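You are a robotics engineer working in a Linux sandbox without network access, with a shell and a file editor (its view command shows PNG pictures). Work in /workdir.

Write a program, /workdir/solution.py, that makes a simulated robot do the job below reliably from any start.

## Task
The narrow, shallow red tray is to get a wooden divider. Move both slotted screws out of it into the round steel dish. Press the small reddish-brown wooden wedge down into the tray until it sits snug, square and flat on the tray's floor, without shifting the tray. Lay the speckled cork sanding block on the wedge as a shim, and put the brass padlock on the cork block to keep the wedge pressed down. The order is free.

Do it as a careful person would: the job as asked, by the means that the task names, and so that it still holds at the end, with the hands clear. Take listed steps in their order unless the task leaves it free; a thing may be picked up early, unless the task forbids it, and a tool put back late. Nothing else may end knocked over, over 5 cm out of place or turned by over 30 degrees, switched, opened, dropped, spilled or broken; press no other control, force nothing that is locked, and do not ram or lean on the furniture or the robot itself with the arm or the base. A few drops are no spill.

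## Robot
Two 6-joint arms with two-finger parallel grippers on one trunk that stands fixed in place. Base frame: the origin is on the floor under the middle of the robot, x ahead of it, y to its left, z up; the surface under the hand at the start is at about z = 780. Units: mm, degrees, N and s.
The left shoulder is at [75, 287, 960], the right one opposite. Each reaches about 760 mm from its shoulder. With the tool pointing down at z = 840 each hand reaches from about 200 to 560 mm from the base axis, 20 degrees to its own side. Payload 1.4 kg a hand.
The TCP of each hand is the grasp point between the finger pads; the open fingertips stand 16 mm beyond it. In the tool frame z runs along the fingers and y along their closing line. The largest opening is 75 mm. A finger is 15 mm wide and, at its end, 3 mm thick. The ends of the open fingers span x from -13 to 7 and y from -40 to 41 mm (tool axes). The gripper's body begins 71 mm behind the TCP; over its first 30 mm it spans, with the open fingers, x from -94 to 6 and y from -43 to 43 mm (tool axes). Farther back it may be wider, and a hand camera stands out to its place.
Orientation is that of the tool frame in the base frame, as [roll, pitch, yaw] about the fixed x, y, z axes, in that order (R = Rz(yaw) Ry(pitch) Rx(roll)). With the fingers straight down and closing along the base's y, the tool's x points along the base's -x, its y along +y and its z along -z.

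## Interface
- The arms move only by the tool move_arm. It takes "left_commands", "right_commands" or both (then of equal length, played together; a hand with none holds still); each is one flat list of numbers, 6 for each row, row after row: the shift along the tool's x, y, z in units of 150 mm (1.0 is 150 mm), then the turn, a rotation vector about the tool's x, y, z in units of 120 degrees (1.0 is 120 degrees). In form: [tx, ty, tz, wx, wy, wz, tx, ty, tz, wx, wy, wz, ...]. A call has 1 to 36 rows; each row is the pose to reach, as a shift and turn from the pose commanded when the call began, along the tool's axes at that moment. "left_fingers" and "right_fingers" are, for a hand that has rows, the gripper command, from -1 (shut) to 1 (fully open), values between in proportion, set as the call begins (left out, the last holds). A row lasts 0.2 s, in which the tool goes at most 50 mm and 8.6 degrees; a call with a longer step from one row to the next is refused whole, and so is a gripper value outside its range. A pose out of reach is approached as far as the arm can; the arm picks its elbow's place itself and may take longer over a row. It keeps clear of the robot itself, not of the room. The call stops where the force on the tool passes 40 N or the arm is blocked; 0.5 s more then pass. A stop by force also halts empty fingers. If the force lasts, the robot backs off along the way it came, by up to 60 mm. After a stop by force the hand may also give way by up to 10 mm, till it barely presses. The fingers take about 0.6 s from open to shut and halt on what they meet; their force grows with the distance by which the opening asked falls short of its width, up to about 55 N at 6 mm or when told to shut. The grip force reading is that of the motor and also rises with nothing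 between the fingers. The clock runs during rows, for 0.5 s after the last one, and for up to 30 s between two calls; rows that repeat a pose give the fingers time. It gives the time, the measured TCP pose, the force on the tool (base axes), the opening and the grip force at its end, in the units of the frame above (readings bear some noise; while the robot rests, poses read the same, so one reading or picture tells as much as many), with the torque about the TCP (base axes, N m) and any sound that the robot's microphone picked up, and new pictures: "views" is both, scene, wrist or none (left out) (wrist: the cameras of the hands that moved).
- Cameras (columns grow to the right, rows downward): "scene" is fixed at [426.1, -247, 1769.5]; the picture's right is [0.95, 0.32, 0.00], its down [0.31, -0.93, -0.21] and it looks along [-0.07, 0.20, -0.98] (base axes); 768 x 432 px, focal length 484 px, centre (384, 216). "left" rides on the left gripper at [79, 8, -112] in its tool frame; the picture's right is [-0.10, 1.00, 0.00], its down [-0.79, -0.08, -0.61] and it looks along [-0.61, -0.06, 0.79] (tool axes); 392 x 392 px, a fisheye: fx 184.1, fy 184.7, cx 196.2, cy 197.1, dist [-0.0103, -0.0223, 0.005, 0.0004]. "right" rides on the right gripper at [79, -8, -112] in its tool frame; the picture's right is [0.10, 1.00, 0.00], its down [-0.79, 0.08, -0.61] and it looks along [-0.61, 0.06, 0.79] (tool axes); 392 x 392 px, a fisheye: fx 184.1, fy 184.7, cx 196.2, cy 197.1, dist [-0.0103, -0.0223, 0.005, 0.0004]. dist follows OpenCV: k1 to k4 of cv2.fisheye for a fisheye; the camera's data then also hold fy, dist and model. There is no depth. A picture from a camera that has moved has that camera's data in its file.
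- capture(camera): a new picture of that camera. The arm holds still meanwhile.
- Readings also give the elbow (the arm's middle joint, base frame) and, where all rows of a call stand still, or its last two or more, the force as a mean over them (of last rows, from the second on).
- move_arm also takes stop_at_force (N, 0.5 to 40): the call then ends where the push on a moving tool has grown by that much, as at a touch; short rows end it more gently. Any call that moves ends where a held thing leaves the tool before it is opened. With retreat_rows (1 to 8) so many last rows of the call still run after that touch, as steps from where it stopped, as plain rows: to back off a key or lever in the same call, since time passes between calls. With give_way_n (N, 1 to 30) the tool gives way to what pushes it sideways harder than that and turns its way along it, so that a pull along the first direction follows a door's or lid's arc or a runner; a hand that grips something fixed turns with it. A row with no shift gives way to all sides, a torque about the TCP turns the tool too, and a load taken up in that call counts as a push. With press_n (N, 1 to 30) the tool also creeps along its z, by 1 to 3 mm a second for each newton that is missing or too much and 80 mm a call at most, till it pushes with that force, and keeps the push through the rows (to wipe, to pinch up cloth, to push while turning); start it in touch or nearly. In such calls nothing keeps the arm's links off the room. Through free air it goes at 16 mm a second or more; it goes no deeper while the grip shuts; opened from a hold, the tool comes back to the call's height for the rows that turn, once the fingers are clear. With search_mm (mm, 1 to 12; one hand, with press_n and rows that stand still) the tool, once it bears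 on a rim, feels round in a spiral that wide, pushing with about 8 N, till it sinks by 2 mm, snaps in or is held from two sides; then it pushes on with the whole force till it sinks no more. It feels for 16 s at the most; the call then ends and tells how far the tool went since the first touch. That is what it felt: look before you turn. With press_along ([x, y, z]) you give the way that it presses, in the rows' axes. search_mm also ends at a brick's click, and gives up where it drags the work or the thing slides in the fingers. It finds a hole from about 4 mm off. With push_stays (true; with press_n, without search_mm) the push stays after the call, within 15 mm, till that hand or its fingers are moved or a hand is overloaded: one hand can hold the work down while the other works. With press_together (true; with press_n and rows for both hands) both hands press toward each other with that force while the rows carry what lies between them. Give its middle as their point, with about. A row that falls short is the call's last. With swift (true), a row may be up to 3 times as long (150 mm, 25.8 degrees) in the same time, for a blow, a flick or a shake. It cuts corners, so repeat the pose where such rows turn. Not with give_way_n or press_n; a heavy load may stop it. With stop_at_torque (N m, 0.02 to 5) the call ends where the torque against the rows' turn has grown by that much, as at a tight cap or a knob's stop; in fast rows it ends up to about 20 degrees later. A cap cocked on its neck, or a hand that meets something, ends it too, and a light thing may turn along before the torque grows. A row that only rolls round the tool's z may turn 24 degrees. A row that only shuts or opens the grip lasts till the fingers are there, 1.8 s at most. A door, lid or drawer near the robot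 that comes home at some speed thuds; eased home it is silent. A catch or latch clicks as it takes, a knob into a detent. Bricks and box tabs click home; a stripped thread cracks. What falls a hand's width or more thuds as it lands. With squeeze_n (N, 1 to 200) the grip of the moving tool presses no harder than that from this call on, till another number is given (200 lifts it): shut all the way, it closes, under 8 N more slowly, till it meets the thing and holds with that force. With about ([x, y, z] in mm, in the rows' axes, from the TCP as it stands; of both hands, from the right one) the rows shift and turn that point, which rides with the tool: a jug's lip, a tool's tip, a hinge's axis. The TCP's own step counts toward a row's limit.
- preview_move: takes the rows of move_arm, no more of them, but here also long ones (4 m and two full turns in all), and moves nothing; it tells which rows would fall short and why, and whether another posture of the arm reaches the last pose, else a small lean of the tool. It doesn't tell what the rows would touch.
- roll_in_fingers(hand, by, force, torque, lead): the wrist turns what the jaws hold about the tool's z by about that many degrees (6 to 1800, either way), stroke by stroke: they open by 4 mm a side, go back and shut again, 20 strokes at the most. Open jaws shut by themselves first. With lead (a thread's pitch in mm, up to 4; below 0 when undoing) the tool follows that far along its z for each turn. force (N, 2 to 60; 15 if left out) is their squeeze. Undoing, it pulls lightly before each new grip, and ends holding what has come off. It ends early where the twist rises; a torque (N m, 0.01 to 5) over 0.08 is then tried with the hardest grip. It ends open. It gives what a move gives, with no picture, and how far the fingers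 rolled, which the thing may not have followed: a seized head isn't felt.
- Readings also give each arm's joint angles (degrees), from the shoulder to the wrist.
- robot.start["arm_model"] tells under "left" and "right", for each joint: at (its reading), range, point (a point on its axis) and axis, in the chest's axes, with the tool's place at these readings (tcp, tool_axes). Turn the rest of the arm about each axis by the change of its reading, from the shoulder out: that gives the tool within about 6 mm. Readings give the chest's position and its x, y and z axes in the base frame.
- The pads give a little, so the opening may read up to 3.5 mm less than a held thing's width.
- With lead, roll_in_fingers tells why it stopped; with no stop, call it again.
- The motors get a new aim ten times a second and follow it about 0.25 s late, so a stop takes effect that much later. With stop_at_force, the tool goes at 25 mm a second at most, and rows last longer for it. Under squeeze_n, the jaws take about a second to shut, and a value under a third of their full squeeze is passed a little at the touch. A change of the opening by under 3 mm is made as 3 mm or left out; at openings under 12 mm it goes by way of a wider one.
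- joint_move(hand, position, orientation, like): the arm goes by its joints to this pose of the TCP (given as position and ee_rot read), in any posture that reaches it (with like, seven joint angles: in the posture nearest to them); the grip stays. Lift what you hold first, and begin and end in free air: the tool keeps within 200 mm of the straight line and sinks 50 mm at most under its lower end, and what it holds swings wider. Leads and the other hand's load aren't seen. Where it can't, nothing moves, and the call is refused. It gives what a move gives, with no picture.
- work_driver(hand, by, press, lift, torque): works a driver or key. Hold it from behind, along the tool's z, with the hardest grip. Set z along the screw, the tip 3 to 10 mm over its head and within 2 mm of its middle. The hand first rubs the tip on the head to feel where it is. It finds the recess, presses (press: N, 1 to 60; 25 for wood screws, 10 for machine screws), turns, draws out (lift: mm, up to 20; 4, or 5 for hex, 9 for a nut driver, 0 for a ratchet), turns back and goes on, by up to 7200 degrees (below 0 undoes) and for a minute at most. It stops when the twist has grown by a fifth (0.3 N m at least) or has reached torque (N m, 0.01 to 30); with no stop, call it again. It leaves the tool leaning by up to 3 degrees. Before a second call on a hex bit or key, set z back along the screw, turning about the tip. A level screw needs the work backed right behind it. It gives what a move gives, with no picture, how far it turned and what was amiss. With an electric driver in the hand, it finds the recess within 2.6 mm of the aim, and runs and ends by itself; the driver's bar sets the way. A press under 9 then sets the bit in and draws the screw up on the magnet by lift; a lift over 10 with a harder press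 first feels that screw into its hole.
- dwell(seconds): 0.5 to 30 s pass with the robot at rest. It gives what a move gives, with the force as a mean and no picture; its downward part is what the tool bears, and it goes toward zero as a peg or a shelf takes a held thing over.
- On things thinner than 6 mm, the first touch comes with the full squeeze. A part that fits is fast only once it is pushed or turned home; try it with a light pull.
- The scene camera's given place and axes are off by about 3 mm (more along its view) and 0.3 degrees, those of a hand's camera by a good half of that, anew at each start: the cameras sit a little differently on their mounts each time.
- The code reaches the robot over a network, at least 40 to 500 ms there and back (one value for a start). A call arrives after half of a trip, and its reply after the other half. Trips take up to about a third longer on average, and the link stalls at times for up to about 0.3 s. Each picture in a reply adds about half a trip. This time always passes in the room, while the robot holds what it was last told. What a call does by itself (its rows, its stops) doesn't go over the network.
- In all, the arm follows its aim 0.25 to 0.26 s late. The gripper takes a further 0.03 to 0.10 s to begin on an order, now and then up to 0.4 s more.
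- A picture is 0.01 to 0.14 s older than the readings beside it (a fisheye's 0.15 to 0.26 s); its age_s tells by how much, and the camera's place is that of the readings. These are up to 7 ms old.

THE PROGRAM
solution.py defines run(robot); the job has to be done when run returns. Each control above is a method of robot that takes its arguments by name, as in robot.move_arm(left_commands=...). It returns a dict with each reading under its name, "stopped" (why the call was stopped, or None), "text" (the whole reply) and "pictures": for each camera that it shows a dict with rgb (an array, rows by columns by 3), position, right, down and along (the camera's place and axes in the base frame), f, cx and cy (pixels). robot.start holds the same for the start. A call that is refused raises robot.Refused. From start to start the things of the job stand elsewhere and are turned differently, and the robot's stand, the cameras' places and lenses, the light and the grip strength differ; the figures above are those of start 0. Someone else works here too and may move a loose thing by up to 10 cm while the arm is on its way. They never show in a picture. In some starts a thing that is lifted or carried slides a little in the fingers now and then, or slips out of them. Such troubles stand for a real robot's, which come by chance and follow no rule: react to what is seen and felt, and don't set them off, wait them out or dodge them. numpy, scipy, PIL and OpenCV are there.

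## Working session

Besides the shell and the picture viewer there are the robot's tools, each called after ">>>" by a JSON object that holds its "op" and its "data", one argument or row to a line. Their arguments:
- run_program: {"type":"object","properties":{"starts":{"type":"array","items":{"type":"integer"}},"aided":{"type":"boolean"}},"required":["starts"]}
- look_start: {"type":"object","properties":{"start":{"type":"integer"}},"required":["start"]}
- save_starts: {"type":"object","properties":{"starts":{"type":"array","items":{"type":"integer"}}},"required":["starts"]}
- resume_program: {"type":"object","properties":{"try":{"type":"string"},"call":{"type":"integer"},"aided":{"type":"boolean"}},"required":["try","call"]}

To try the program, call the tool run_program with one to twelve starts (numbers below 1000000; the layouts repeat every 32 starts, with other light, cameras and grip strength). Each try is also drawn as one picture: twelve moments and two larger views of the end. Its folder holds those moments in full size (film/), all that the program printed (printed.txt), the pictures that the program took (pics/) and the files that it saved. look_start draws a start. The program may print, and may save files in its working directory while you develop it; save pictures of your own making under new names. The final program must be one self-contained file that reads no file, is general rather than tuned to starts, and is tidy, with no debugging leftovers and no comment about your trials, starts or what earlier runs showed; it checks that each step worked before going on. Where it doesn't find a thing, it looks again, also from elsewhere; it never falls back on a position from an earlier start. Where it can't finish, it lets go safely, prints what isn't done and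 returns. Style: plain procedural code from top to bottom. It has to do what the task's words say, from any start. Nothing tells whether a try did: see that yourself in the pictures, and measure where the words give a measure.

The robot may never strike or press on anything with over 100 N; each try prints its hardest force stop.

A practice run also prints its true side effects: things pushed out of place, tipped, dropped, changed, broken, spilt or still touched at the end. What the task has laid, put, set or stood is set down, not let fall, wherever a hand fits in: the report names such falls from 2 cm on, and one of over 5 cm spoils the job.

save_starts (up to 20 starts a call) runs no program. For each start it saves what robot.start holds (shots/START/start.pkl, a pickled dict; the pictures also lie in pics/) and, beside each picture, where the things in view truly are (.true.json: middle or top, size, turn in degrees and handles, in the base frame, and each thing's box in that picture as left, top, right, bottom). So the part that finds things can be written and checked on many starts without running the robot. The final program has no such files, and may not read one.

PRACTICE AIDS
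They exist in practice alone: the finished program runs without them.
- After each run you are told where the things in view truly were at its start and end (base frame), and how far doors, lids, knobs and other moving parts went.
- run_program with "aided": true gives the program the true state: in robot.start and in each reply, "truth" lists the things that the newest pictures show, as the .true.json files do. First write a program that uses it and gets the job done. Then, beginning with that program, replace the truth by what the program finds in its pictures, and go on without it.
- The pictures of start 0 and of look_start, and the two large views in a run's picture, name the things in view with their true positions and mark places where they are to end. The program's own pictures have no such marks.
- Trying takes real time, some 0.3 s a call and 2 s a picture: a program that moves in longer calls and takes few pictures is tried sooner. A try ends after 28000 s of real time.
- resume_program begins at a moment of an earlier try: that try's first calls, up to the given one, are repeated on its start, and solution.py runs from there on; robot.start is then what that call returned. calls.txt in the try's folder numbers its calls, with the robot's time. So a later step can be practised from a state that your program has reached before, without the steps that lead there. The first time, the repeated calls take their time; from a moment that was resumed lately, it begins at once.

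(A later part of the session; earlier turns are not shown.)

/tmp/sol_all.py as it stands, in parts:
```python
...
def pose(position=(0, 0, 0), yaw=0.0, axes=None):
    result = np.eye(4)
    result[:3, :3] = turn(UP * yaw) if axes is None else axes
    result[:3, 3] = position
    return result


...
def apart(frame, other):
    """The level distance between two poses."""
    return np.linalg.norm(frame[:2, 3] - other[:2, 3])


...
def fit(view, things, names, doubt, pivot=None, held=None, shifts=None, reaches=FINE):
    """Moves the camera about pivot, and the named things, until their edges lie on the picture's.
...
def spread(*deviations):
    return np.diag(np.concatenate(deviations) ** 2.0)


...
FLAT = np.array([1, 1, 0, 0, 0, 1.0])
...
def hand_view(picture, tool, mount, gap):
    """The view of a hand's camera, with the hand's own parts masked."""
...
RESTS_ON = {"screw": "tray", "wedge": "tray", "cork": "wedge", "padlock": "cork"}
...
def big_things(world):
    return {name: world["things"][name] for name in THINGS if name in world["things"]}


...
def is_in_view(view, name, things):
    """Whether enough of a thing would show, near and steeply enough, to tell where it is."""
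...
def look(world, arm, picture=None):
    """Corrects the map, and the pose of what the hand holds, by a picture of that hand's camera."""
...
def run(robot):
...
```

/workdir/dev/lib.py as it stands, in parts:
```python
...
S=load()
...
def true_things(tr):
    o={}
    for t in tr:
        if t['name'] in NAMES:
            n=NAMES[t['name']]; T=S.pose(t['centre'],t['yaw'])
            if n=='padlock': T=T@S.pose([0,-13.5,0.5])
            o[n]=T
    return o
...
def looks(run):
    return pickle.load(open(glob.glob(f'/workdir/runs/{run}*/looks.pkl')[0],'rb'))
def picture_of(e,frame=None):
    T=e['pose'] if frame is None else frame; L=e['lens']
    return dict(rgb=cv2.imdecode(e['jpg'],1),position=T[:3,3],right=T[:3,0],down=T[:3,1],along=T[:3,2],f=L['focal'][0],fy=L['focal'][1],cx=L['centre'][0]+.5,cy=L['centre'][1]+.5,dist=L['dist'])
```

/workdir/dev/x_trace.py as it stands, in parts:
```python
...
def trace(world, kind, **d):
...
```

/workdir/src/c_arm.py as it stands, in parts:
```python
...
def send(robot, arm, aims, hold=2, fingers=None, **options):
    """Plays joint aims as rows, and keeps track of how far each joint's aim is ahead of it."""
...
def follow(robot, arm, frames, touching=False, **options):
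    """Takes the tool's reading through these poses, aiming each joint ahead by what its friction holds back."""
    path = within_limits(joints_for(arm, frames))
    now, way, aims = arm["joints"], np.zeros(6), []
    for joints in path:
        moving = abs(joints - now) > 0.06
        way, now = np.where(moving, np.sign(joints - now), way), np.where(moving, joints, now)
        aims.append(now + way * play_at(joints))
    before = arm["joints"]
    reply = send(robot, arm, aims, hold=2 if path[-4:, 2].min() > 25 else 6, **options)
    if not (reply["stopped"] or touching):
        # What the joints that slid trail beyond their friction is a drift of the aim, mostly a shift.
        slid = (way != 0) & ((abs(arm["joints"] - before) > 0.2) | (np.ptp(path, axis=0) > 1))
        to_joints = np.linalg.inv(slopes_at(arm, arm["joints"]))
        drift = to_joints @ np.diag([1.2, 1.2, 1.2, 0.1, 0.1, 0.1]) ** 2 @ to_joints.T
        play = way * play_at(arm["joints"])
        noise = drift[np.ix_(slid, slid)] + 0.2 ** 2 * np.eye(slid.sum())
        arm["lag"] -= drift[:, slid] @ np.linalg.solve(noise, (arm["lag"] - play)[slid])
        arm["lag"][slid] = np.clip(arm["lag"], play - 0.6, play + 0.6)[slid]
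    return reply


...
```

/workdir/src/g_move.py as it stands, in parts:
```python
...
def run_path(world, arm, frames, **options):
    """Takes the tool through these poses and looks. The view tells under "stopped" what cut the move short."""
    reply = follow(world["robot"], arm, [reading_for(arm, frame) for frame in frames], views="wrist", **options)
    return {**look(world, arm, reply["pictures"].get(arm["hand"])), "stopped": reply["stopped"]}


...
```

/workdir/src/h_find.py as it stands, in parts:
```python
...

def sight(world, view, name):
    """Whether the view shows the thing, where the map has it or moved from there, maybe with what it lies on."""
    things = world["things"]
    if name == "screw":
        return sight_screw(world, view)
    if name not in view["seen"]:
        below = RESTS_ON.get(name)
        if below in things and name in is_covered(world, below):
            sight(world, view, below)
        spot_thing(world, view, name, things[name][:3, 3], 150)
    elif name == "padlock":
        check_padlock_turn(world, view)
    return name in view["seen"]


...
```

```bash
cd /workdir/dev; cat > t_edges.py <<'E'
from lib import *
from multiprocessing import Pool
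S.trace=lambda *a,**k: None
def one(run):
    rng=np.random.default_rng(1); out=[]
    for e in looks(run):
        tt=true_things(e['truth'] or [])
        things={n:T for n,T in e['things'].items() if n in S.THINGS}
        for n in ('wedge','cork','padlock'):
            if n not in things or n not in tt or e['held'] or S.apart(e['tool'],things[n])>45 or S.apart(tt[n],things[n])>14 or abs(tt[n][2,3]-things[n][2,3])>3: continue
            if n=='wedge' and 'cork' in things and S.apart(things['cork'],things[n])<30: continue
            v=S.hand_view(picture_of(e),e['pose']@np.linalg.inv(e['mount']),e['mount'],e['gap'])
            if not S.is_in_view(v,n,things): continue
            def met(T): return S.fit(v,{**things,n:T},[n],S.spread(np.zeros(6),1.5*S.FLAT))['met'][n]
            neg=[]
            for _ in range(3):
                a=rng.uniform(0,6.3); r=rng.uniform(12,70); neg.append(met(S.pose([r*np.cos(a),r*np.sin(a),0])@things[n]))
            out.append((n,n in e['seen'],met(things[n]),neg,run[8:],e['n']))
    return out
if __name__=='__main__':
    R=sum(Pool(2).map(one,sorted(sum([glob.glob(f'../runs/{r}_*') for r in sys.argv[1:]],[]))),[])
    for n in ('wedge','cork','padlock'):
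        X=[r for r in R if r[0]==n]
        print(n,len(X),'seen',np.percentile([r[2][0] for r in X if r[1]],[0,5,25,50]),'neg',np.percentile([m for r in X for m,k in r[3] if k>=15],[50,90,99,100]))
        print('  unseen',[(round(float(r[2][0]),2),int(r[2][1]),r[4],r[5]) for r in X if not r[1]][:16])
E
python t_edges.py 028 029 030
```

```text
wedge 321 seen [0.6  0.73 0.85 0.91] neg [0.14 0.29 0.39 0.48]
  unseen [(0.82, 41, '030_start53', 33), (0.84, 41, '030_start53', 37), (0.86, 41, '030_start53', 47), (0.83, 41, '030_start53', 51)]
cork 246 seen [0.47 0.61 0.76 0.83] neg [0.22 0.37 0.52 0.67]
  unseen [(0.52, 23, '028_start34', 73), (0.5, 32, '029_start41', 57), (0.27, 28, '030_start58', 110)]
padlock 208 seen [0.54 0.72 0.78 0.86] neg [0.21 0.41 0.55 0.75]
  unseen [(0.29, 24, '028_start39', 71), (0.88, 24, '029_start50', 80), (0.77, 22, '029_start50', 85), (0.39, 24, '030_start58', 110), (0.39, 24, '030_start58', 110)]
```

```bash
cd /workdir; python - <<'E'
def sub(f,a,b):
    s=open(f).read(); assert s.count(a)==1,(f,a,s.count(a)); open(f,'w').write(s.replace(a,b))
sub('src/h_find.py','''def sight(world, view, name):''','''def edges_meet(world, view, name):
    """Whether the view has edges all along those of a thing, whose colour may not stand out from what is behind it."""
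    share, count = fit(view, big_things(world), [name], spread(np.zeros(6), 1.5 * FLAT))["met"][name]
    return share > 0.72 and count >= 15


def sight(world, view, name):''')
sub('src/h_find.py','''    if name not in view["seen"]:
        below = RESTS_ON.get(name)
''','''    if name not in view["seen"] and edges_meet(world, view, name):
        view["seen"][name] = things[name]
    if name not in view["seen"]:
        below = RESTS_ON.get(name)
''')
sub('src/c_arm.py','''    reply = send(robot, arm, aims, hold=2 if path[-4:, 2].min() > 25 else 6, **options)''','''    reply = send(robot, arm, aims, hold=2 if min(before[2], path[:, 2].min()) > 25 else 6, **options)''')
sub('src/g_move.py','''    return {**look(world, arm, reply["pictures"].get(arm["hand"])), "stopped": reply["stopped"]}
''','''    view, things = look(world, arm, reply["pictures"].get(arm["hand"])), big_things(world)
    if not view["seen"] and any(is_in_view(view, name, things) for name in things):
        # The arm may not have come to rest when the picture was taken.
        trace(world, "again")
        view = look(world, arm, send(world["robot"], arm, [], hold=4, views="wrist")["pictures"].get(arm["hand"]))
    return {**view, "stopped": reply["stopped"]}
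''')
E
cd dev;  W=175 ./lg 030_start56 'PLAN|OUT|miss|PRESS' 0 110 | uniq | awk '{print}' | cut -c1-120 | sed -n '28,100p'
```

```text
47 miss take wedge 60 [0.3 1.4 -3.5 -0.9 -0.4 -1.3] elbow 50
47 miss take wedge 18 [0.3 1.4 38.5 -0.9 -0.4 -1.3] elbow 50
48 miss take wedge 18 [0.6 -0.1 0.9 0.4 0.2 -0.2] elbow 52
48 miss take wedge 0 [0.6 -0.1 18.9 0.4 0.2 -0.2] elbow 52
49 miss take wedge 0 [0.3 0.2 -1. 0.3 0.1 0.2] elbow 54
52 miss put wedge 25 [1.5 0.5 0.4 0.2 0.4 0.8] elbow 38
52 miss put wedge 12 [1.5 0.5 13.4 0.2 0.4 0.8] elbow 38
53 miss put wedge 12 [-0.7 0.5 -0.1 0.3 0.1 0.1] elbow 41
54 miss put wedge down [-1.5 -0.2 -0.8 0.1 0.3 0.] elbow 42
57 OUTCOME {name: wedge, outcome: placed}
57 CHECK {name: wedge, miss: ([-2.8, 0.2, -0.5, -0.5, -0.4, -0.6])}
57 CHECK {name: cork, miss: ([-34.4, -134.7, -22. , -0. , -0. , 0.8])}
61 PRESS 5 [560.2 -25.6 816.6] lean 38 [-0.1 0.3 5.4]
62 PRESS 11 [559.2 -25.1 814.3] lean 38 [1.7 -0.9 12.1]
63 PRESS 1 [563.4 -27.4 818.3] lean 39 [-2.6 2. 0.4]
65 PRESS 0 [561.2 -26.2 853.5] lean 39 [2.4 -1.5 -2.2] [568. -22. 786.] yaw -24.0
65 CHECK {name: wedge, miss: ([-1.4, -0.7, -0.9, -0.8, -0.6, -0.9])}
65 CHECK {name: cork, miss: ([-35.5, -133. , -22. , -0. , -0. , 0.8])}
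65 PLAN cork 4.9 [535. -164.3 795.] yaw 81.7 right lean 35 cant -0 62 None
69 miss take cork 60 [-0.9 -1.8 -1.1 -0.9 0.5 -0.2] elbow 53
69 miss take cork 29 [-0.9 -1.8 29.9 -0.9 0.5 -0.2] elbow 53
70 miss take cork 29 [0. -0.6 -0.2 -0.3 -0.1 0.2] elbow 58
70 miss take cork 0 [0. -0.6 28.8 -0.3 -0.1 0.2] elbow 58
71 miss take cork 0 [0.1 0.3 0.1 -0.3 0.1 0.2] elbow 60
75 miss put cork 25 [-3.9 1.2 -4.8 -0.1 0.7 0.4] elbow 49
75 miss put cork 12 [-3.9 1.2 8.2 -0.1 0.7 0.4] elbow 49
76 miss put cork 12 [-4.8 -2. -0.9 -1.1 1.6 0.5] elbow 51
77 miss put cork 12 [-1.3 -0.6 -1.9 -0.5 0.7 0.1] elbow 51
78 miss put cork down [-0.2 0.4 1.1 -0.1 0.3 0.2] elbow 53
79 miss put cork down [0.7 0.8 1.2 -0.1 0.1 0.2] elbow 53
80 miss put cork down [1.3 1. 1.3 0. 0. 0.1] elbow 53
84 OUTCOME {name: cork, outcome: placed}
84 CHECK {name: wedge, miss: ([-0.1, -1.2, -0.9, -0.5, -0.8, -0.4])}
84 CHECK {name: cork, miss: ([4.2, 1.9, 0.8, -0.3, 1.1, -0.3])}
84 CHECK {name: padlock, miss: ([-184. , -6.5, -52. , -0. , -0. , -2.3])}
84 PLAN padlock 5.5 [390.3 -43.7 787.5] yaw 33.1 left lean 39 cant -0 40 None
87 miss take padlock 60 [-1.3 1.3 1.7 0.3 0. 0.4] elbow 95
87 miss take padlock 20 [-1.3 1.3 42.2 0.3 0. 0.4] elbow 95
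88 miss take padlock 20 [-0.3 0. 1.2 0.5 0.3 -0.4] elbow 98
88 miss take padlock 0 [-0.3 0. 20.7 0.5 0.3 -0.4] elbow 98
89 miss take padlock 0 [-0.8 0.6 -1.6 0.1 0.2 0.] elbow 100
92 miss put padlock 25 [-4. 2.6 -9.4 0.3 -0.1 -1.4] elbow 40
93 miss put padlock 25 [-4.2 3.1 -10.8 0.6 0.9 -0.4] elbow 36
94 miss put padlock 25 [-4.4 2.7 -8.4 0.4 1.3 -0.] elbow 33
94 miss put padlock 12 [-4.4 2.7 4.6 0.4 1.3 -0.] elbow 33
95 miss put padlock 12 [-3. 1.3 -7.7 0.3 1. -0.1] elbow 35
96 miss put padlock 12 [-2.7 2.2 -5.2 0.3 0.7 0.] elbow 34
97 miss put padlock 12 [-1.9 0.8 -6.5 0.5 0.8 0.1] elbow 33
98 miss put padlock 12 [-3.4 2. -9.5 0.4 0.8 0.] elbow 34
99 miss put padlock 12 [-3. 2.1 -5.7 0.4 0.8 -0.1] elbow 33
100 miss put padlock 12 [-2. 3.1 -6.2 0.5 0.6 0.2] elbow 33
101 miss put padlock 12 [-3. 2.2 -4.8 0.4 1. -0.3] elbow 32
102 miss put padlock down [0.6 0.5 1.5 0.1 0.2 0.] elbow 34
103 miss put padlock down [2. -0.3 -0.5 -0.2 -0. 0.] elbow 34
106 OUTCOME {name: padlock, outcome: placed}
106 CHECK {name: wedge, miss: ([-0.3, -0.8, -1. , -0.5, -0.8, -1.])}
106 CHECK {name: cork, miss: ([6.1, 2.8, -0.1, 0.1, 1.2, -0.7])}
106 CHECK {name: padlock, miss: ([1.1, -0.7, -0.1, -0.7, -0.1, 2.4])}
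107 CHECK {name: wedge, miss: ([-0.3, -0.8, -1. , -0.5, -0.8, -1.2])}
107 CHECK {name: cork, miss: ([6. , 2.8, -0.2, 0.1, 1.2, -0.7])}
107 CHECK {name: padlock, miss: ([0.9, -0.6, -0.1, -0.8, -0.3, 2.4])}
108 CHECK {name: wedge, miss: ([-0.3, -0.8, -1. , -0.5, -0.8, -1.2])}
108 CHECK {name: cork, miss: ([6. , 2.8, -0.2, 0.1, 1.2, -0.7])}
108 CHECK {name: padlock, miss: ([0.9, -0.6, -0.1, -0.8, -0.3, 2.4])}
```

```bash
cd /workdir; ls; wc -l src/*; cat dev/build.sh dev/final.sh; ls runs | tail -5
```

```text
__pycache__
dev
pics
runs
shots
solution.py
src
start0
  152 src/a_geom.py
  387 src/b_see.py
  143 src/c_arm.py
   52 src/d_hand.py
  203 src/e_map.py
  206 src/f_plan.py
  103 src/g_move.py
  222 src/h_find.py
  190 src/i_hand.py
  129 src/j_job.py
 1787 total
#!/bin/bash
# usage: build.sh tailfile  -> solution.py = src parts + tail
cd /workdir; cat src/[a-y]_*.py $@ > solution.py; python -m py_compile solution.py && wc -l solution.py
#!/bin/bash
cd /workdir; cat src/[a-y]_*.py | grep -v '^\s*trace(' > solution.py; python -m py_compile solution.py && wc -l solution.py; grep -n "trace" solution.py; python -m pyflakes solution.py 2>/dev/null
030_start58
030_start59
030_start60
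030_start62
030_start63
```

```bash
cd /workdir; cat src/a_geom.py src/b_see.py
```

```text
import itertools

import cv2
import numpy as np
from scipy.spatial.transform import Rotation

# Units are mm and degrees. A pose is a 4 x 4 matrix in the base frame.
BENCH = 780.0
UP = np.array([0.0, 0.0, 1.0])


# ---------------------------------------------------------------- geometry

def turn(vector):
    return cv2.Rodrigues(np.radians(np.asarray(vector, float)))[0]


def turn_of(matrix):
    return Rotation.from_matrix(matrix).as_rotvec(degrees=True)


def pose(position=(0, 0, 0), yaw=0.0, axes=None):
    result = np.eye(4)
    result[:3, :3] = turn(UP * yaw) if axes is None else axes
    result[:3, 3] = position
    return result


def yaw_of(frame):
    return np.degrees(np.arctan2(frame[1, 0] - frame[0, 1], frame[0, 0] + frame[1, 1]))


def wrap(angle, period=360.0):
    return (angle + period / 2) % period - period / 2


def carry(frame, points):
    return np.asarray(points, float) @ frame[:3, :3].T + frame[:3, 3]


def nudged(frame, change):
    """The pose shifted by change[:3] and turned about its own origin by change[3:]."""
    return pose(frame[:3, 3] + change[:3], axes=turn(change[3:]) @ frame[:3, :3])


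def lifted(frame, height):
    return pose(frame[:3, 3] + UP * height, axes=frame[:3, :3])


def tilt_of(frame):
    return np.degrees(np.arccos(np.clip(frame[2, 2], -1, 1)))


def apart(frame, other):
    """The level distance between two poses."""
    return np.linalg.norm(frame[:2, 3] - other[:2, 3])


def change_between(old, new):
    return np.r_[new[:3, 3] - old[:3, 3], turn_of(new[:3, :3] @ old[:3, :3].T)]


def unit(vectors):
    return vectors / np.maximum(np.linalg.norm(vectors, axis=-1, keepdims=True), 1e-9)


# ---------------------------------------------------------------- shapes of the things

def rectangle(length, width, x=0.0, y=0.0):
    return np.array([[-1, -1], [1, -1], [1, 1], [-1, 1]]) * [length / 2, width / 2] + [x, y]


def circle(radius, count=24):
    angles = np.arange(count) * 2 * np.pi / count
    return radius * np.c_[np.cos(angles), np.sin(angles)]


def level(outline, z):
    return np.c_[outline, np.full(len(outline), float(z))]


def solid(outline, low, high):
    """A convex prism as the half spaces normal . point <= offset."""
    along = unit(np.roll(outline, -1, 0) - outline)
    sides = np.c_[along[:, 1], -along[:, 0], np.zeros(len(outline))]
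    return np.vstack([sides, UP, -UP]), np.r_[(sides[:, :2] * outline).sum(1), high, -low]


def edge_pieces(start, end, face, other_face, crease, step, trim=1.0):
    """An edge cut in pieces: middle, half length, both faces' normals, and whether it shows inside the outline."""
    length = np.linalg.norm(end - start)
    count = max(1, int(round((length - 2 * trim) / step)))
    half = (end - start) / length * (length - 2 * trim) / count / 2
    first = start + (end - start) / length * trim
    return [np.r_[first + half * (2 * i + 1), half, face, other_face, crease] for i in range(count)]


def prism(outline, height, step, rounding=0.0, creases=False, blur=0.7):
    """A shape with upright sides. Blur is by how many pixels a piece of its edges may be misjudged."""
    sides, trim = solid(outline, 0, 0)[0][:-2], 1 + rounding
    top, foot = level(outline, height / 2), level(outline, -height / 2)
    edges = []
    for i in range(len(outline)):
        j = (i + 1) % len(outline)
        edges += edge_pieces(top[i], top[j], sides[i], UP, creases, step, trim)
        edges += edge_pieces(foot[i], foot[j], sides[i], -UP, creases, step, trim)
        edges += edge_pieces(foot[j], top[j], sides[i], sides[j], creases, step, trim)
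    return {"outline": outline, "height": height, "edges": np.array(edges), "corners": np.vstack([top, foot]),
            "solids": [solid(outline, -height / 2, height / 2)], "rounding": rounding, "blur": blur}


def skin_of(profile):
    """Points all over a round thing, whose profile gives radius and z, and the normals there."""
    points, normals = [], []
    for start, end in zip(profile, profile[1:]):
        along = unit(end - start)
        for radius, z in np.linspace(start, end, int(np.linalg.norm(end - start) / 0.3) + 2):
            ring = circle(1, int(radius * 21) + 3)
            points.append(level(radius * ring, z))
            normals.append(level(-along[1] * ring, along[0]))
    return np.vstack(points), np.vstack(normals)


def make_shapes():
    tray = prism(rectangle(130, 70), 12, 8, rounding=1.0)
    tray["solids"] = [solid(rectangle(130, 70), -6, -2)]
    for wall in (rectangle(130, 3, 0, 33.5), rectangle(130, 3, 0, -33.5),
                 rectangle(3, 70, 63.5, 0), rectangle(3, 70, -63.5, 0)):
        tray["solids"].append(solid(wall, -6, 6))

    dish = prism(circle(55), 20, 14)
    rim = dish["edges"][dish["edges"][:, 11] > 0.5]
    rim[:, 6:9], rim[:, 9:12] = UP + 0.01 * rim[:, 6:9], 0.01 * rim[:, 6:9] - UP
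    dish.update(edges=rim, corners=level(circle(55), 10))

    wedge = prism(np.array([[-29, -22.5], [21, -11.5], [29, 17.5], [-17, 22.5]]), 18, 6, creases=True)

    cork = prism(rectangle(110, 62), 30, 11, rounding=4.0, blur=1.3)

    padlock = prism(rectangle(40, 35), 15, 6, rounding=2.5, blur=0.9)
    bow = np.radians(np.arange(0, 181, 30))
    padlock["shackle"] = level(np.vstack([[[12, 21], [12, 26], [-12, 21], [-12, 26]],
                                          np.c_[12 * np.cos(bow), 30 + 12 * np.sin(bow)]]), 0)
    padlock["beside shackle"] = padlock["shackle"] * [1.75, 1.75, 1] - [0, 20, 0]
    padlock["solids"].append(solid(rectangle(32, 28, 0, 31), -4, 4))

    screw = prism(circle(5, 6), 13, 6)
    screw["skin"], screw["normals"] = skin_of(np.array([[0, 6.5], [5, 6.5], [2, 3], [2, -6.5], [0, -6.5]]))
    return {"tray": tray, "dish": dish, "wedge": wedge, "cork": cork, "padlock": padlock, "screw": screw}


SHAPES = make_shapes()


# ---------------------------------------------------------------- pictures

FINE = (3, 2, 2, 1.5, 1.5)
COARSE = (12, 9, 7, 5, 5, 4) + FINE


def project(view, points):
    """Pixels of points given in the base frame."""
    frame = view["pose"]
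    x, y, z = np.moveaxis((np.asarray(points, float) - frame[:3, 3]) @ frame[:3, :3], -1, 0)
    if view["dist"] is None:
        scale = 1 / np.maximum(z, 1e-3)
    else:
        radius = np.hypot(x, y) + 1e-9
        angle = np.arctan2(radius, z)
        scale = angle * np.polyval(np.r_[view["dist"][::-1], 1], np.minimum(angle, 1.6) ** 2) / radius
    return np.stack([x * scale, y * scale], -1) * view["focal"] + view["centre"]


def rays(view, pixels):
    """Directions in the base frame along which pixels look."""
    flat = (np.asarray(pixels, float) - view["centre"]) / view["focal"]
    if view["dist"] is None:
        local = np.concatenate([flat, np.ones(flat.shape[:-1] + (1,))], -1)
    else:
        radius = np.linalg.norm(flat, axis=-1, keepdims=True)
        angle = radius
        for _ in range(6):
            angle = radius / np.polyval(np.r_[view["dist"][::-1], 1], np.minimum(angle, 1.6) ** 2)
        local = np.concatenate([unit(flat) * np.sin(angle), np.cos(angle)], -1)
    return unit(local @ view["pose"][:3, :3].T)


def on_plane(view, pixels, z):
    origin, ways = view["pose"][:3, 3], rays(view, pixels)
    return origin + ways * ((z - origin[2]) / np.minimum(ways[..., 2:], -1e-3))


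def sample(image, pixels):
    flat = np.clip(pixels, -10, 5000).astype(np.float32).reshape(-1, pixels.shape[-2], 2)
    values = cv2.remap(image, flat, None, cv2.INTER_LINEAR)
    return values.reshape(pixels.shape[:-1] + image.shape[2:])


def ramp(values, zero, one):
    return np.clip((values - zero) / (one - zero), 0, 1)


def bench_grid(step, z=BENCH):
    x, y = np.meshgrid(np.arange(150, 800, step), np.arange(-560, 560, step))
    return np.stack([x, y, np.full(x.shape, z)], -1).astype(float)


def speckle_of(rgb):
    """How much the brightness varies in all directions at once. Wood grain and edges vary in one only."""
    down, right = np.gradient(cv2.GaussianBlur(np.log(rgb.mean(-1) + 20), (0, 0), 0.7))
    limit = np.minimum(1, 0.05 / (np.hypot(down, right) + 1e-6)) ** 2
    a, b, c = [cv2.GaussianBlur(part * limit, (0, 0), 1.6) for part in (right * right, right * down, down * down)]
    return np.sqrt(np.maximum((a + c) / 2 - np.hypot((a - c) / 2, b), 0))


def oddness_of(rgb):
    """How much a pixel differs from its surroundings, in tint above all."""
    smooth = cv2.GaussianBlur(rgb, (0, 0), 0.6)
    change = np.log(smooth + 15) - np.log(cv2.medianBlur(smooth.astype(np.uint8), 17) + 15.0)
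    light = change.mean(-1)
    return np.linalg.norm(change - light[..., None], axis=-1) + 0.4 * abs(light)


def lens_of(picture, frame=None):
    if frame is None:
        frame = pose(picture["position"], axes=np.array([picture[k] for k in ("right", "down", "along")]).T)
    return {"pose": frame, "dist": None if picture.get("dist") is None else np.asarray(picture["dist"], float),
            "focal": np.array([picture["f"], picture.get("fy", picture["f"])], float),
            "centre": np.array([picture["cx"], picture["cy"]], float) - 0.5}


def make_view(picture, frame=None, covered=None):
    """A picture with its colours taken relative to the bench's wood, and a map of likeness for each material."""
    view = lens_of(picture, frame)
    rgb = view["rgb"] = np.asarray(picture["rgb"], np.float32)
    rows, columns = np.indices(rgb.shape[:2])
    free = np.ones(rgb.shape[:2], bool)
    if view["dist"] is not None:
        free = np.hypot(columns - view["centre"][0], rows - view["centre"][1]) < min(rgb.shape[:2]) / 2 - 5
    if covered is not None:
        free &= ~covered
    view["free"] = free.astype(np.float32)

    smooth = cv2.GaussianBlur(rgb, (0, 0), 0.8)
    logs = np.log(smooth + 8)
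    red, yellow = logs[..., 0] - logs[..., 1], logs[..., 1] - logs[..., 2]
    spots = on_plane(view, np.stack([columns, rows], -1), BENCH)
    wood = free & (abs(spots[..., 0] - 550) < 350) & (abs(spots[..., 1]) < 500)
    wood &= (red > 0.06) & (red < 0.32) & (yellow > 0.1) & (yellow < 0.42) & (smooth[..., 0] > 50)
    bench = np.median(smooth[wood], 0) if wood.sum() > 200 else np.array([170.0, 140.0, 108.0])

    light = logs.mean(-1) - np.log(bench + 8).mean()
    red, yellow = red - np.log((bench[0] + 8) / (bench[1] + 8)), yellow - np.log((bench[1] + 8) / (bench[2] + 8))
    rose, rich = red - 0.6 * yellow, yellow + 0.6 * red
    plain = (wood & (abs(rose) < 0.035) & (abs(rich) < 0.1)).astype(np.float32)
    share = cv2.blur(plain, (81, 81)) + 0.05
    rose, rich = [(tint - cv2.blur(tint * plain, (81, 81)) / share).astype(np.float32) for tint in (rose, rich)]
    speckle = speckle_of(rgb)
    speckle = ramp(speckle - 1.3 * np.median(speckle[plain > 0] if plain.any() else 0.006), 0.005, 0.012)
    lit = ramp(light, -1.4, -0.9)
    steel = ramp(rich, -0.12, -0.24) * ramp(abs(rose), 0.2, 0.1) * ramp(rich, -0.65, -0.5)
    blue = smooth / bench @ [-0.45, -0.55, 1] / ((smooth / bench).mean(-1) + 0.05)
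    paint = ramp(rose, 0.3, 0.55) * ramp(light, -2, -1.6)
    view["like"] = {
        "tray": paint,
        "dish": steel * lit,
        "wedge": ramp(rose, 0.02, 0.05) * ramp(rose, 0.4, 0.25) * ramp(rich, -0.14, -0.06) * lit,
        "cork": np.maximum(ramp(rich, 0.04, 0.12), speckle * ramp(rich, -0.1, -0.03)) * ramp(rose, 0.3, 0.2) * lit,
        "padlock": np.maximum(ramp(rose, -0.035, -0.075) * ramp(rich, -0.3, -0.2) * lit,
                              np.maximum(ramp(smooth[..., :2].min(-1), 225, 245), ramp(light, 0.45, 0.6))),
        "shackle": steel,
        "screw": ((ramp(blue, 0, 0.4) + ramp(oddness_of(rgb), 0.06, 0.35)) * (0.5 - 0.2 * paint)).astype(np.float32),
        "bench": plain}
    mix = np.array([[1 / 3, 1 / 3, 1 / 3], [4, -6.4, 2.4], [1.2, 0.8, -2]])
    view["colour"] = (cv2.GaussianBlur(rgb, (0, 0), 0.6) / bench @ mix.T).astype(np.float32)
    return view


def hidden(points, eye, name, things):
    """Which of the points have another thing between them and the eye."""
    blocked = np.zeros(len(points), bool)
    for other, frame in things.items():
        if other == name:
            continue
        inverse = np.linalg.inv(frame)
        start = carry(inverse, eye)
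        ways = carry(inverse, points) - start
        for normals, offsets in SHAPES[other]["solids"]:
            slope, room = ways @ normals.T, offsets + 1.0 - normals @ start
            at = room / np.where(abs(slope) < 1e-9, 1e-9, slope)
            enter = np.where(slope < 0, at, 0).max(1)
            leave = np.where(slope >= 0, at, 1).min(1)
            blocked |= (enter < leave) & (enter < 0.99)
    return blocked


def seen_edges(view, name, frame, things):
    """The pieces of a thing's edges that the view shows: places, pixels, half lengths, outward normals,
    and which of them are on its outline."""
    shape, eye = SHAPES[name], view["pose"][:3, 3]
    edges = shape["edges"]
    towards = carry(np.linalg.inv(frame), eye) - edges[:, :3]
    faces = edges[:, 6:9] + edges[:, 9:12]
    first, second = (towards * edges[:, 6:9]).sum(1) > 0, (towards * edges[:, 9:12]).sum(1) > 0
    outward = unit(np.cross(edges[:, 3:6], towards))
    outward *= np.where((outward * faces).sum(1) < 0, -1, 1)[:, None]
    middles = edges[:, :3] + shape["rounding"] * (outward - faces)
    points = carry(frame, middles)
    pixels = project(view, points)
    half = project(view, carry(frame, middles + edges[:, 3:6])) - pixels
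    normal = unit(half[:, ::-1] * [1, -1])
    normal *= np.where(((project(view, carry(frame, middles + outward)) - pixels) * normal).sum(1) < 0, -1, 1)[:, None]
    keep = ((first ^ second) | (first & second & (edges[:, 12] > 0))) & (np.linalg.norm(half, axis=1) > 0.15)
    keep[keep] = ~hidden(points[keep], eye, name, things)
    return points[keep], pixels[keep], half[keep], normal[keep], (first ^ second)[keep]


def profiles(view, image, pixels, half, normal, offsets):
    """The image's values across each piece of edge, and where the view is free there."""
    along = np.array([-0.8, -0.4, 0, 0.4, 0.8])
    spots = (pixels[:, None, None] + half[:, None, None] * along[:, None, None]
             + normal[:, None, None] * offsets[:, None])
    return sample(image, spots).mean(1), sample(view["free"], spots).min(1) > 0.99


def region_offsets(view, name, pixels, half, normal, reach):
    """How far along its normal the thing's material ends at each piece, with a weight."""
    offsets = np.arange(-reach - 4, reach + 4.1)
    like, free = profiles(view, view["like"][name], pixels, half, normal, offsets)
    sums, seen = np.cumsum(like, 1), np.cumsum(free, 1)
    step = (2 * sums[:, 4:-4] - sums[:, :-8] - sums[:, 8:]) / 4 * (seen[:, 8:] - seen[:, :-8] == 8)
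    best = (step * np.exp(-0.5 * (offsets[4:-4] / reach) ** 2)).argmax(1)
    return offsets[4:-4][best] + 0.5, ramp(step[np.arange(len(best)), best], 0.15, 0.6), free.mean(1) > 0.5


def edge_offsets(view, pixels, half, normal, reach):
    """How far along its normal the colour steps at each piece, with a weight that is zero where no edge is seen."""
    offsets = np.arange(-reach - 1.25, reach + 1.3, 0.25)
    colour, free = profiles(view, view["colour"], pixels, half, normal, offsets)
    offsets, strength, free = offsets[3:-3], np.linalg.norm(colour[:, 6:] - colour[:, :-6], axis=-1), free.all(1)
    peak = np.zeros(strength.shape, bool)
    peak[:, 1:-1] = (strength[:, 1:-1] >= strength[:, :-2]) & (strength[:, 1:-1] > strength[:, 2:])
    merit = peak * np.sqrt(strength) * np.exp(-0.5 * (offsets / reach) ** 2)
    best, rows = np.clip(merit.argmax(1), 1, len(offsets) - 2), np.arange(len(pixels))
    before, top, after = strength[rows, best - 1], strength[rows, best], strength[rows, best + 1]
    fine = np.clip(0.5 * (before - after) / np.minimum(before - 2 * top + after, -1e-6), -1, 1)
    return offsets[best] + 0.25 * fine, ramp(top, 0.04, 0.2) * (merit.max(1) > 0) * free, free


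def pixel_slopes(view, points, normal):
    """Pixels that a point moves along its normal for each mm along x, y and z."""
    moved = project(view, points[:, None] + 0.1 * np.eye(3)) - project(view, points)[:, None]
    return (moved * normal[:, None]).sum(-1) / 0.1


def fit(view, things, names, doubt, pivot=None, held=None, shifts=None, reaches=FINE):
    """Moves the camera about pivot, and the named things, until their edges lie on the picture's.

    Doubt is the covariance of these changes, six for the camera and six for each thing. The held thing moves with
    the camera. Shifts are pixels by which things are already known to be off. Gives the new view and things, the
    changes with the doubt that remains, and for each thing the share of its visible edges that were met and how
    many these are.
    """
    firmness = np.linalg.inv(doubt + 1e-6 * np.eye(len(doubt)))
    anchor = pose(view["pose"][:3, 3] if pivot is None else pivot)
    change = np.zeros(len(doubt))
    now, placed, met = dict(view), dict(things), {name: (0.0, 0) for name in names}
    targets = {n: project(view, carry(things[n], SHAPES[n]["corners"].mean(0))) + s for n, s in (shifts or {}).items()}
    for reach in [None] * 2 * bool(targets) + list(reaches):
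        known, pull = firmness.copy(), -firmness @ change
        for index, name in enumerate(names):
            if reach is None:
                if name not in targets:
                    continue
                points, normal = carry(placed[name], [SHAPES[name]["corners"].mean(0)] * 2), np.eye(2)
                miss, weight = targets[name] - project(now, points[0]), np.full(2, 0.3)
            else:
                points, pixels, half, normal, outline = seen_edges(now, name, placed[name], placed)
                if not len(points):
                    continue
                if reach > 4:
                    miss, weight, free = region_offsets(now, name, pixels, half, normal, reach)
                    weight = weight * outline / 2 ** 2
                else:
                    miss, weight, free = edge_offsets(now, pixels, half, normal, reach)
                    blur = SHAPES[name]["blur"]
                    met[name] = (((abs(miss) < 0.3 + blur) * np.sqrt(weight)).sum() / max(free.sum(), 1), free.sum())
                    weight = weight / blur ** 2
                weight = weight * np.minimum(np.linalg.norm(half, axis=1) / 2, 1) / (1 + (miss / (0.5 * reach)) ** 2) ** 2
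            slope = pixel_slopes(now, points, normal)
            rows = np.zeros((len(points), len(change)))
            rows[:, 6 * index + 6:6 * index + 12] = np.c_[slope, np.radians(np.cross(points - placed[name][:3, 3], slope))]
            if name != held:
                rows[:, :6] = -np.c_[slope, np.radians(np.cross(points - anchor[:3, 3] - change[:3], slope))]
            known += (rows.T * weight) @ rows
            pull += (rows.T * weight) @ miss
        change += np.linalg.solve(known, pull)
        motion = nudged(anchor, change[:6]) @ np.linalg.inv(anchor)
        now["pose"] = motion @ view["pose"]
        for index, name in enumerate(names):
            placed[name] = nudged(things[name], change[6 * index + 6:6 * index + 12])
            if name == held:
                placed[name] = motion @ placed[name]
    return {"view": now, "things": placed, "change": change, "doubt": np.linalg.inv(known), "met": met}


def spread(*deviations):
    return np.diag(np.concatenate(deviations) ** 2.0)


def likeness(view, name, frame, things, shifts):
    """How well the thing fits the picture, from 0 to about 1, at each of these shifts in pixels."""
    points, pixels, half, normal, outline = seen_edges(view, name, frame, things)
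    if outline.sum() < 4:
        return np.zeros(len(shifts))

    def mean_at(image, spots, least):
        spots = spots + shifts[:, None]
        free = sample(view["free"], spots)
        return (sample(image, spots) * free).sum(1) / np.maximum(free.sum(1), least * spots.shape[1])

    shape = SHAPES[name]
    top = level(shape["outline"][::max(1, len(shape["outline"]) // 8)], shape["height"] / 2)
    face = carry(frame, np.vstack([top * [k, k, 1] for k in (0.25, 0.6)] + [(top + np.roll(top, 1, 0)) * [0.35, 0.35, 0.5]]))
    face = face[~hidden(face, view["pose"][:3, 3], name, things)]
    like, margin, edge_share = view["like"][name], *((2.0, 0.25) if name == "cork" else (1.0, 0.4))
    within = mean_at(like, np.vstack([(pixels - 1.5 * margin * normal)[outline], project(view, face)]), 0.5)
    around = mean_at(like, (pixels + 2.5 * margin * normal)[outline], 0.5)
    spots = pixels + shifts[:, None]
    step = np.linalg.norm(sample(view["colour"], spots + normal) - sample(view["colour"], spots - normal), axis=-1)
    free = sample(view["free"], spots)
    edges = (ramp(step, 0.04, 0.25) * free).sum(1) / np.maximum(free.sum(1), 0.5 * len(pixels))
    score = (1 - edge_share) * (within - around) + edge_share * edges
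    if name == "padlock":
        bow, beside = [mean_at(view["like"]["shackle"], project(view, carry(frame, shape[part])), 0.5)
                       for part in ("shackle", "beside shackle")]
        score = 0.75 * score + 0.25 * np.maximum(bow - 0.8 * beside, 0)
    return score


def pixel_grid(reach, step=1.0):
    line = np.arange(-round(reach / step), round(reach / step) + 1) * step
    return np.stack(np.meshgrid(line, line), -1).reshape(-1, 2)


def best_shift(view, name, frame, things, reach):
    shifts = pixel_grid(reach, max(1.0, reach / 12))
    scores = likeness(view, name, frame, things, shifts)
    shifts = shifts[scores.argmax()] + pixel_grid(2, 0.5)
    scores = likeness(view, name, frame, things, shifts)
    return scores.max(), shifts[scores.argmax()]


def blobs(view, name, z, near, radius, count):
    """Places on the plane z, within the arms' reach, where a patch of the thing's colour and size stands out."""
    grid = bench_grid(3, z)
    pixels = project(view, grid)
    like = sample(view["like"][name] * view["free"], pixels)
    size = max(3.0, np.sqrt(cv2.contourArea(SHAPES[name]["outline"].astype(np.float32))) / 3)
    score = cv2.GaussianBlur(like, (0, 0), 0.3 * size) - cv2.GaussianBlur(like, (0, 0), 0.8 * size)
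    score[np.hypot(grid[..., 0] - 75, abs(grid[..., 1]) - 287) > 700] = 0
    if near is not None:
        score[np.linalg.norm(grid[..., :2] - near[:2], axis=-1) > radius] = 0
    peaks = (score == cv2.dilate(score, np.ones((int(size) | 1, int(size) | 1)))) & (score > 0.08)
    return grid[peaks][np.argsort(-score[peaks])[:count]]


FLAT = np.array([1, 1, 0, 0, 0, 1.0])
YAW_RANGE = {"tray": 180, "dish": 1, "wedge": 360, "cork": 180, "padlock": 360}


def refine(view, name, frame, things, deviations, reaches):
    """Fits one thing alone. Gives its likeness and its pose."""
    frame = fit(view, {**things, name: frame}, [name], spread(np.zeros(6), deviations), reaches=reaches)["things"][name]
    return likeness(view, name, frame, things, np.zeros((1, 2)))[0], frame


def search(view, name, things, near=None, radius=0.0, floor=BENCH):
    """Likely poses for a thing that lies flat on the plane floor, each with its likeness."""
    z = floor + SHAPES[name]["height"] / 2
    found = []
    for spot in blobs(view, name, z, near, radius, 6):
        middle = project(view, spot)
        scale = view["focal"][0] / np.linalg.norm(spot - view["pose"][:3, 3])
        reach = scale * (9 if name in ("wedge", "padlock") else 18)
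        shifts = pixel_grid(reach, max(1.0, reach / 6))
        trials = []
        for yaw in range(0, YAW_RANGE[name], 10):
            scores = likeness(view, name, pose(spot, yaw), things, shifts)
            trials.append((scores.max(), pose(on_plane(view, middle + shifts[scores.argmax()], z), yaw)))
        for score, frame in sorted(trials, key=lambda trial: -trial[0])[:5]:
            if score > 0.2:
                found.append(refine(view, name, frame, things, 10 * FLAT, (5, 5) + FINE))
    for score, frame in sorted(found, key=lambda trial: -trial[0])[:3]:
        for _ in range(2):
            found.append(refine(view, name, frame, things, 15 * FLAT, (18, 15) + COARSE))
            frame = found[-1][1]
    return found


def screw_poses(spot, floor):
    """The ways in which a screw may rest on the plane floor: head up, head down, or lying."""
    standing = [pose([*spot[:2], floor + 6.5], axes=turn([tilt, 0, 0])) for tilt in (0, 180)]
    return standing + [pose([*spot[:2], floor + 3.4], axes=turn(UP * axis) @ turn([0, 77, 0])) for axis in range(0, 360, 15)]


def screw_image(view, frame, cell):
    """How a screw stands out in the view, drawn in cells of so many pixels. Its head is a mirror that hardly shows
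    where it reflects the ground."""
    way = unit(frame[:3, 3] - view["pose"][:3, 3])
    front = SHAPES["screw"]["normals"] @ frame[:3, :3].T @ way < 0
    points, kind = carry(frame, SHAPES["screw"]["skin"][front]), SHAPES["screw"]["normals"][front, 2]
    normals = SHAPES["screw"]["normals"][front] @ frame[:3, :3].T
    shine = 0.05 + 0.95 * ramp(way[2] - 2 * (normals @ way) * normals[:, 2], -0.6, 0)
    shine = np.where(abs(kind) < 0.01, 1, np.maximum(shine, 0.2 * (kind > 0.99)))
    order = np.argsort(-points @ way)
    cells = ((project(view, points[order]) - project(view, frame[:3, 3])) / cell + 30).round().astype(int).clip(0, 60)
    image = np.zeros((61, 61), np.float32)
    image[cells[:, 1], cells[:, 0]] = shine[order]
    return cv2.GaussianBlur(image, (0, 0), 1 / cell)


def screw_scores(view, frame, shifts):
    """How well a screw fits the picture, from 0 to 1, at each of these level shifts of its pose."""
    middle, slack = project(view, frame[:3, 3]), int(abs(shifts).max() / 0.3) + 2
    cell = 0.4 * view["focal"][0] / np.linalg.norm(frame[:3, 3] - view["pose"][:3, 3])
    spots = middle + cell * pixel_grid(30 + slack).reshape(61 + 2 * slack, -1, 2)
    patch, image = sample(view["like"]["screw"] * view["free"], spots), screw_image(view, frame, cell)
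    contrast = cv2.matchTemplate(patch, image - image.mean(), cv2.TM_CCORR) / image.var() / image.size
    scores = cv2.matchTemplate(patch, image, cv2.TM_CCOEFF_NORMED) * ramp(contrast, 0.15, 0.45)
    return sample(scores, (project(view, frame[:3, 3] + shifts) - middle) / cell + slack)


def match_screw(views, frames, reach):
    """Which of these poses of a screw, shifted by up to reach, fits all the views best, and how well."""
    shifts = level(pixel_grid(reach, 0.4), 0)
    scores = np.array([np.mean([screw_scores(view, frame, shifts) for view in views], 0) for frame in frames])
    index, shift = np.unravel_index(scores.argmax(), scores.shape)
    return scores.max(), pose(shifts[shift]) @ frames[index]
```

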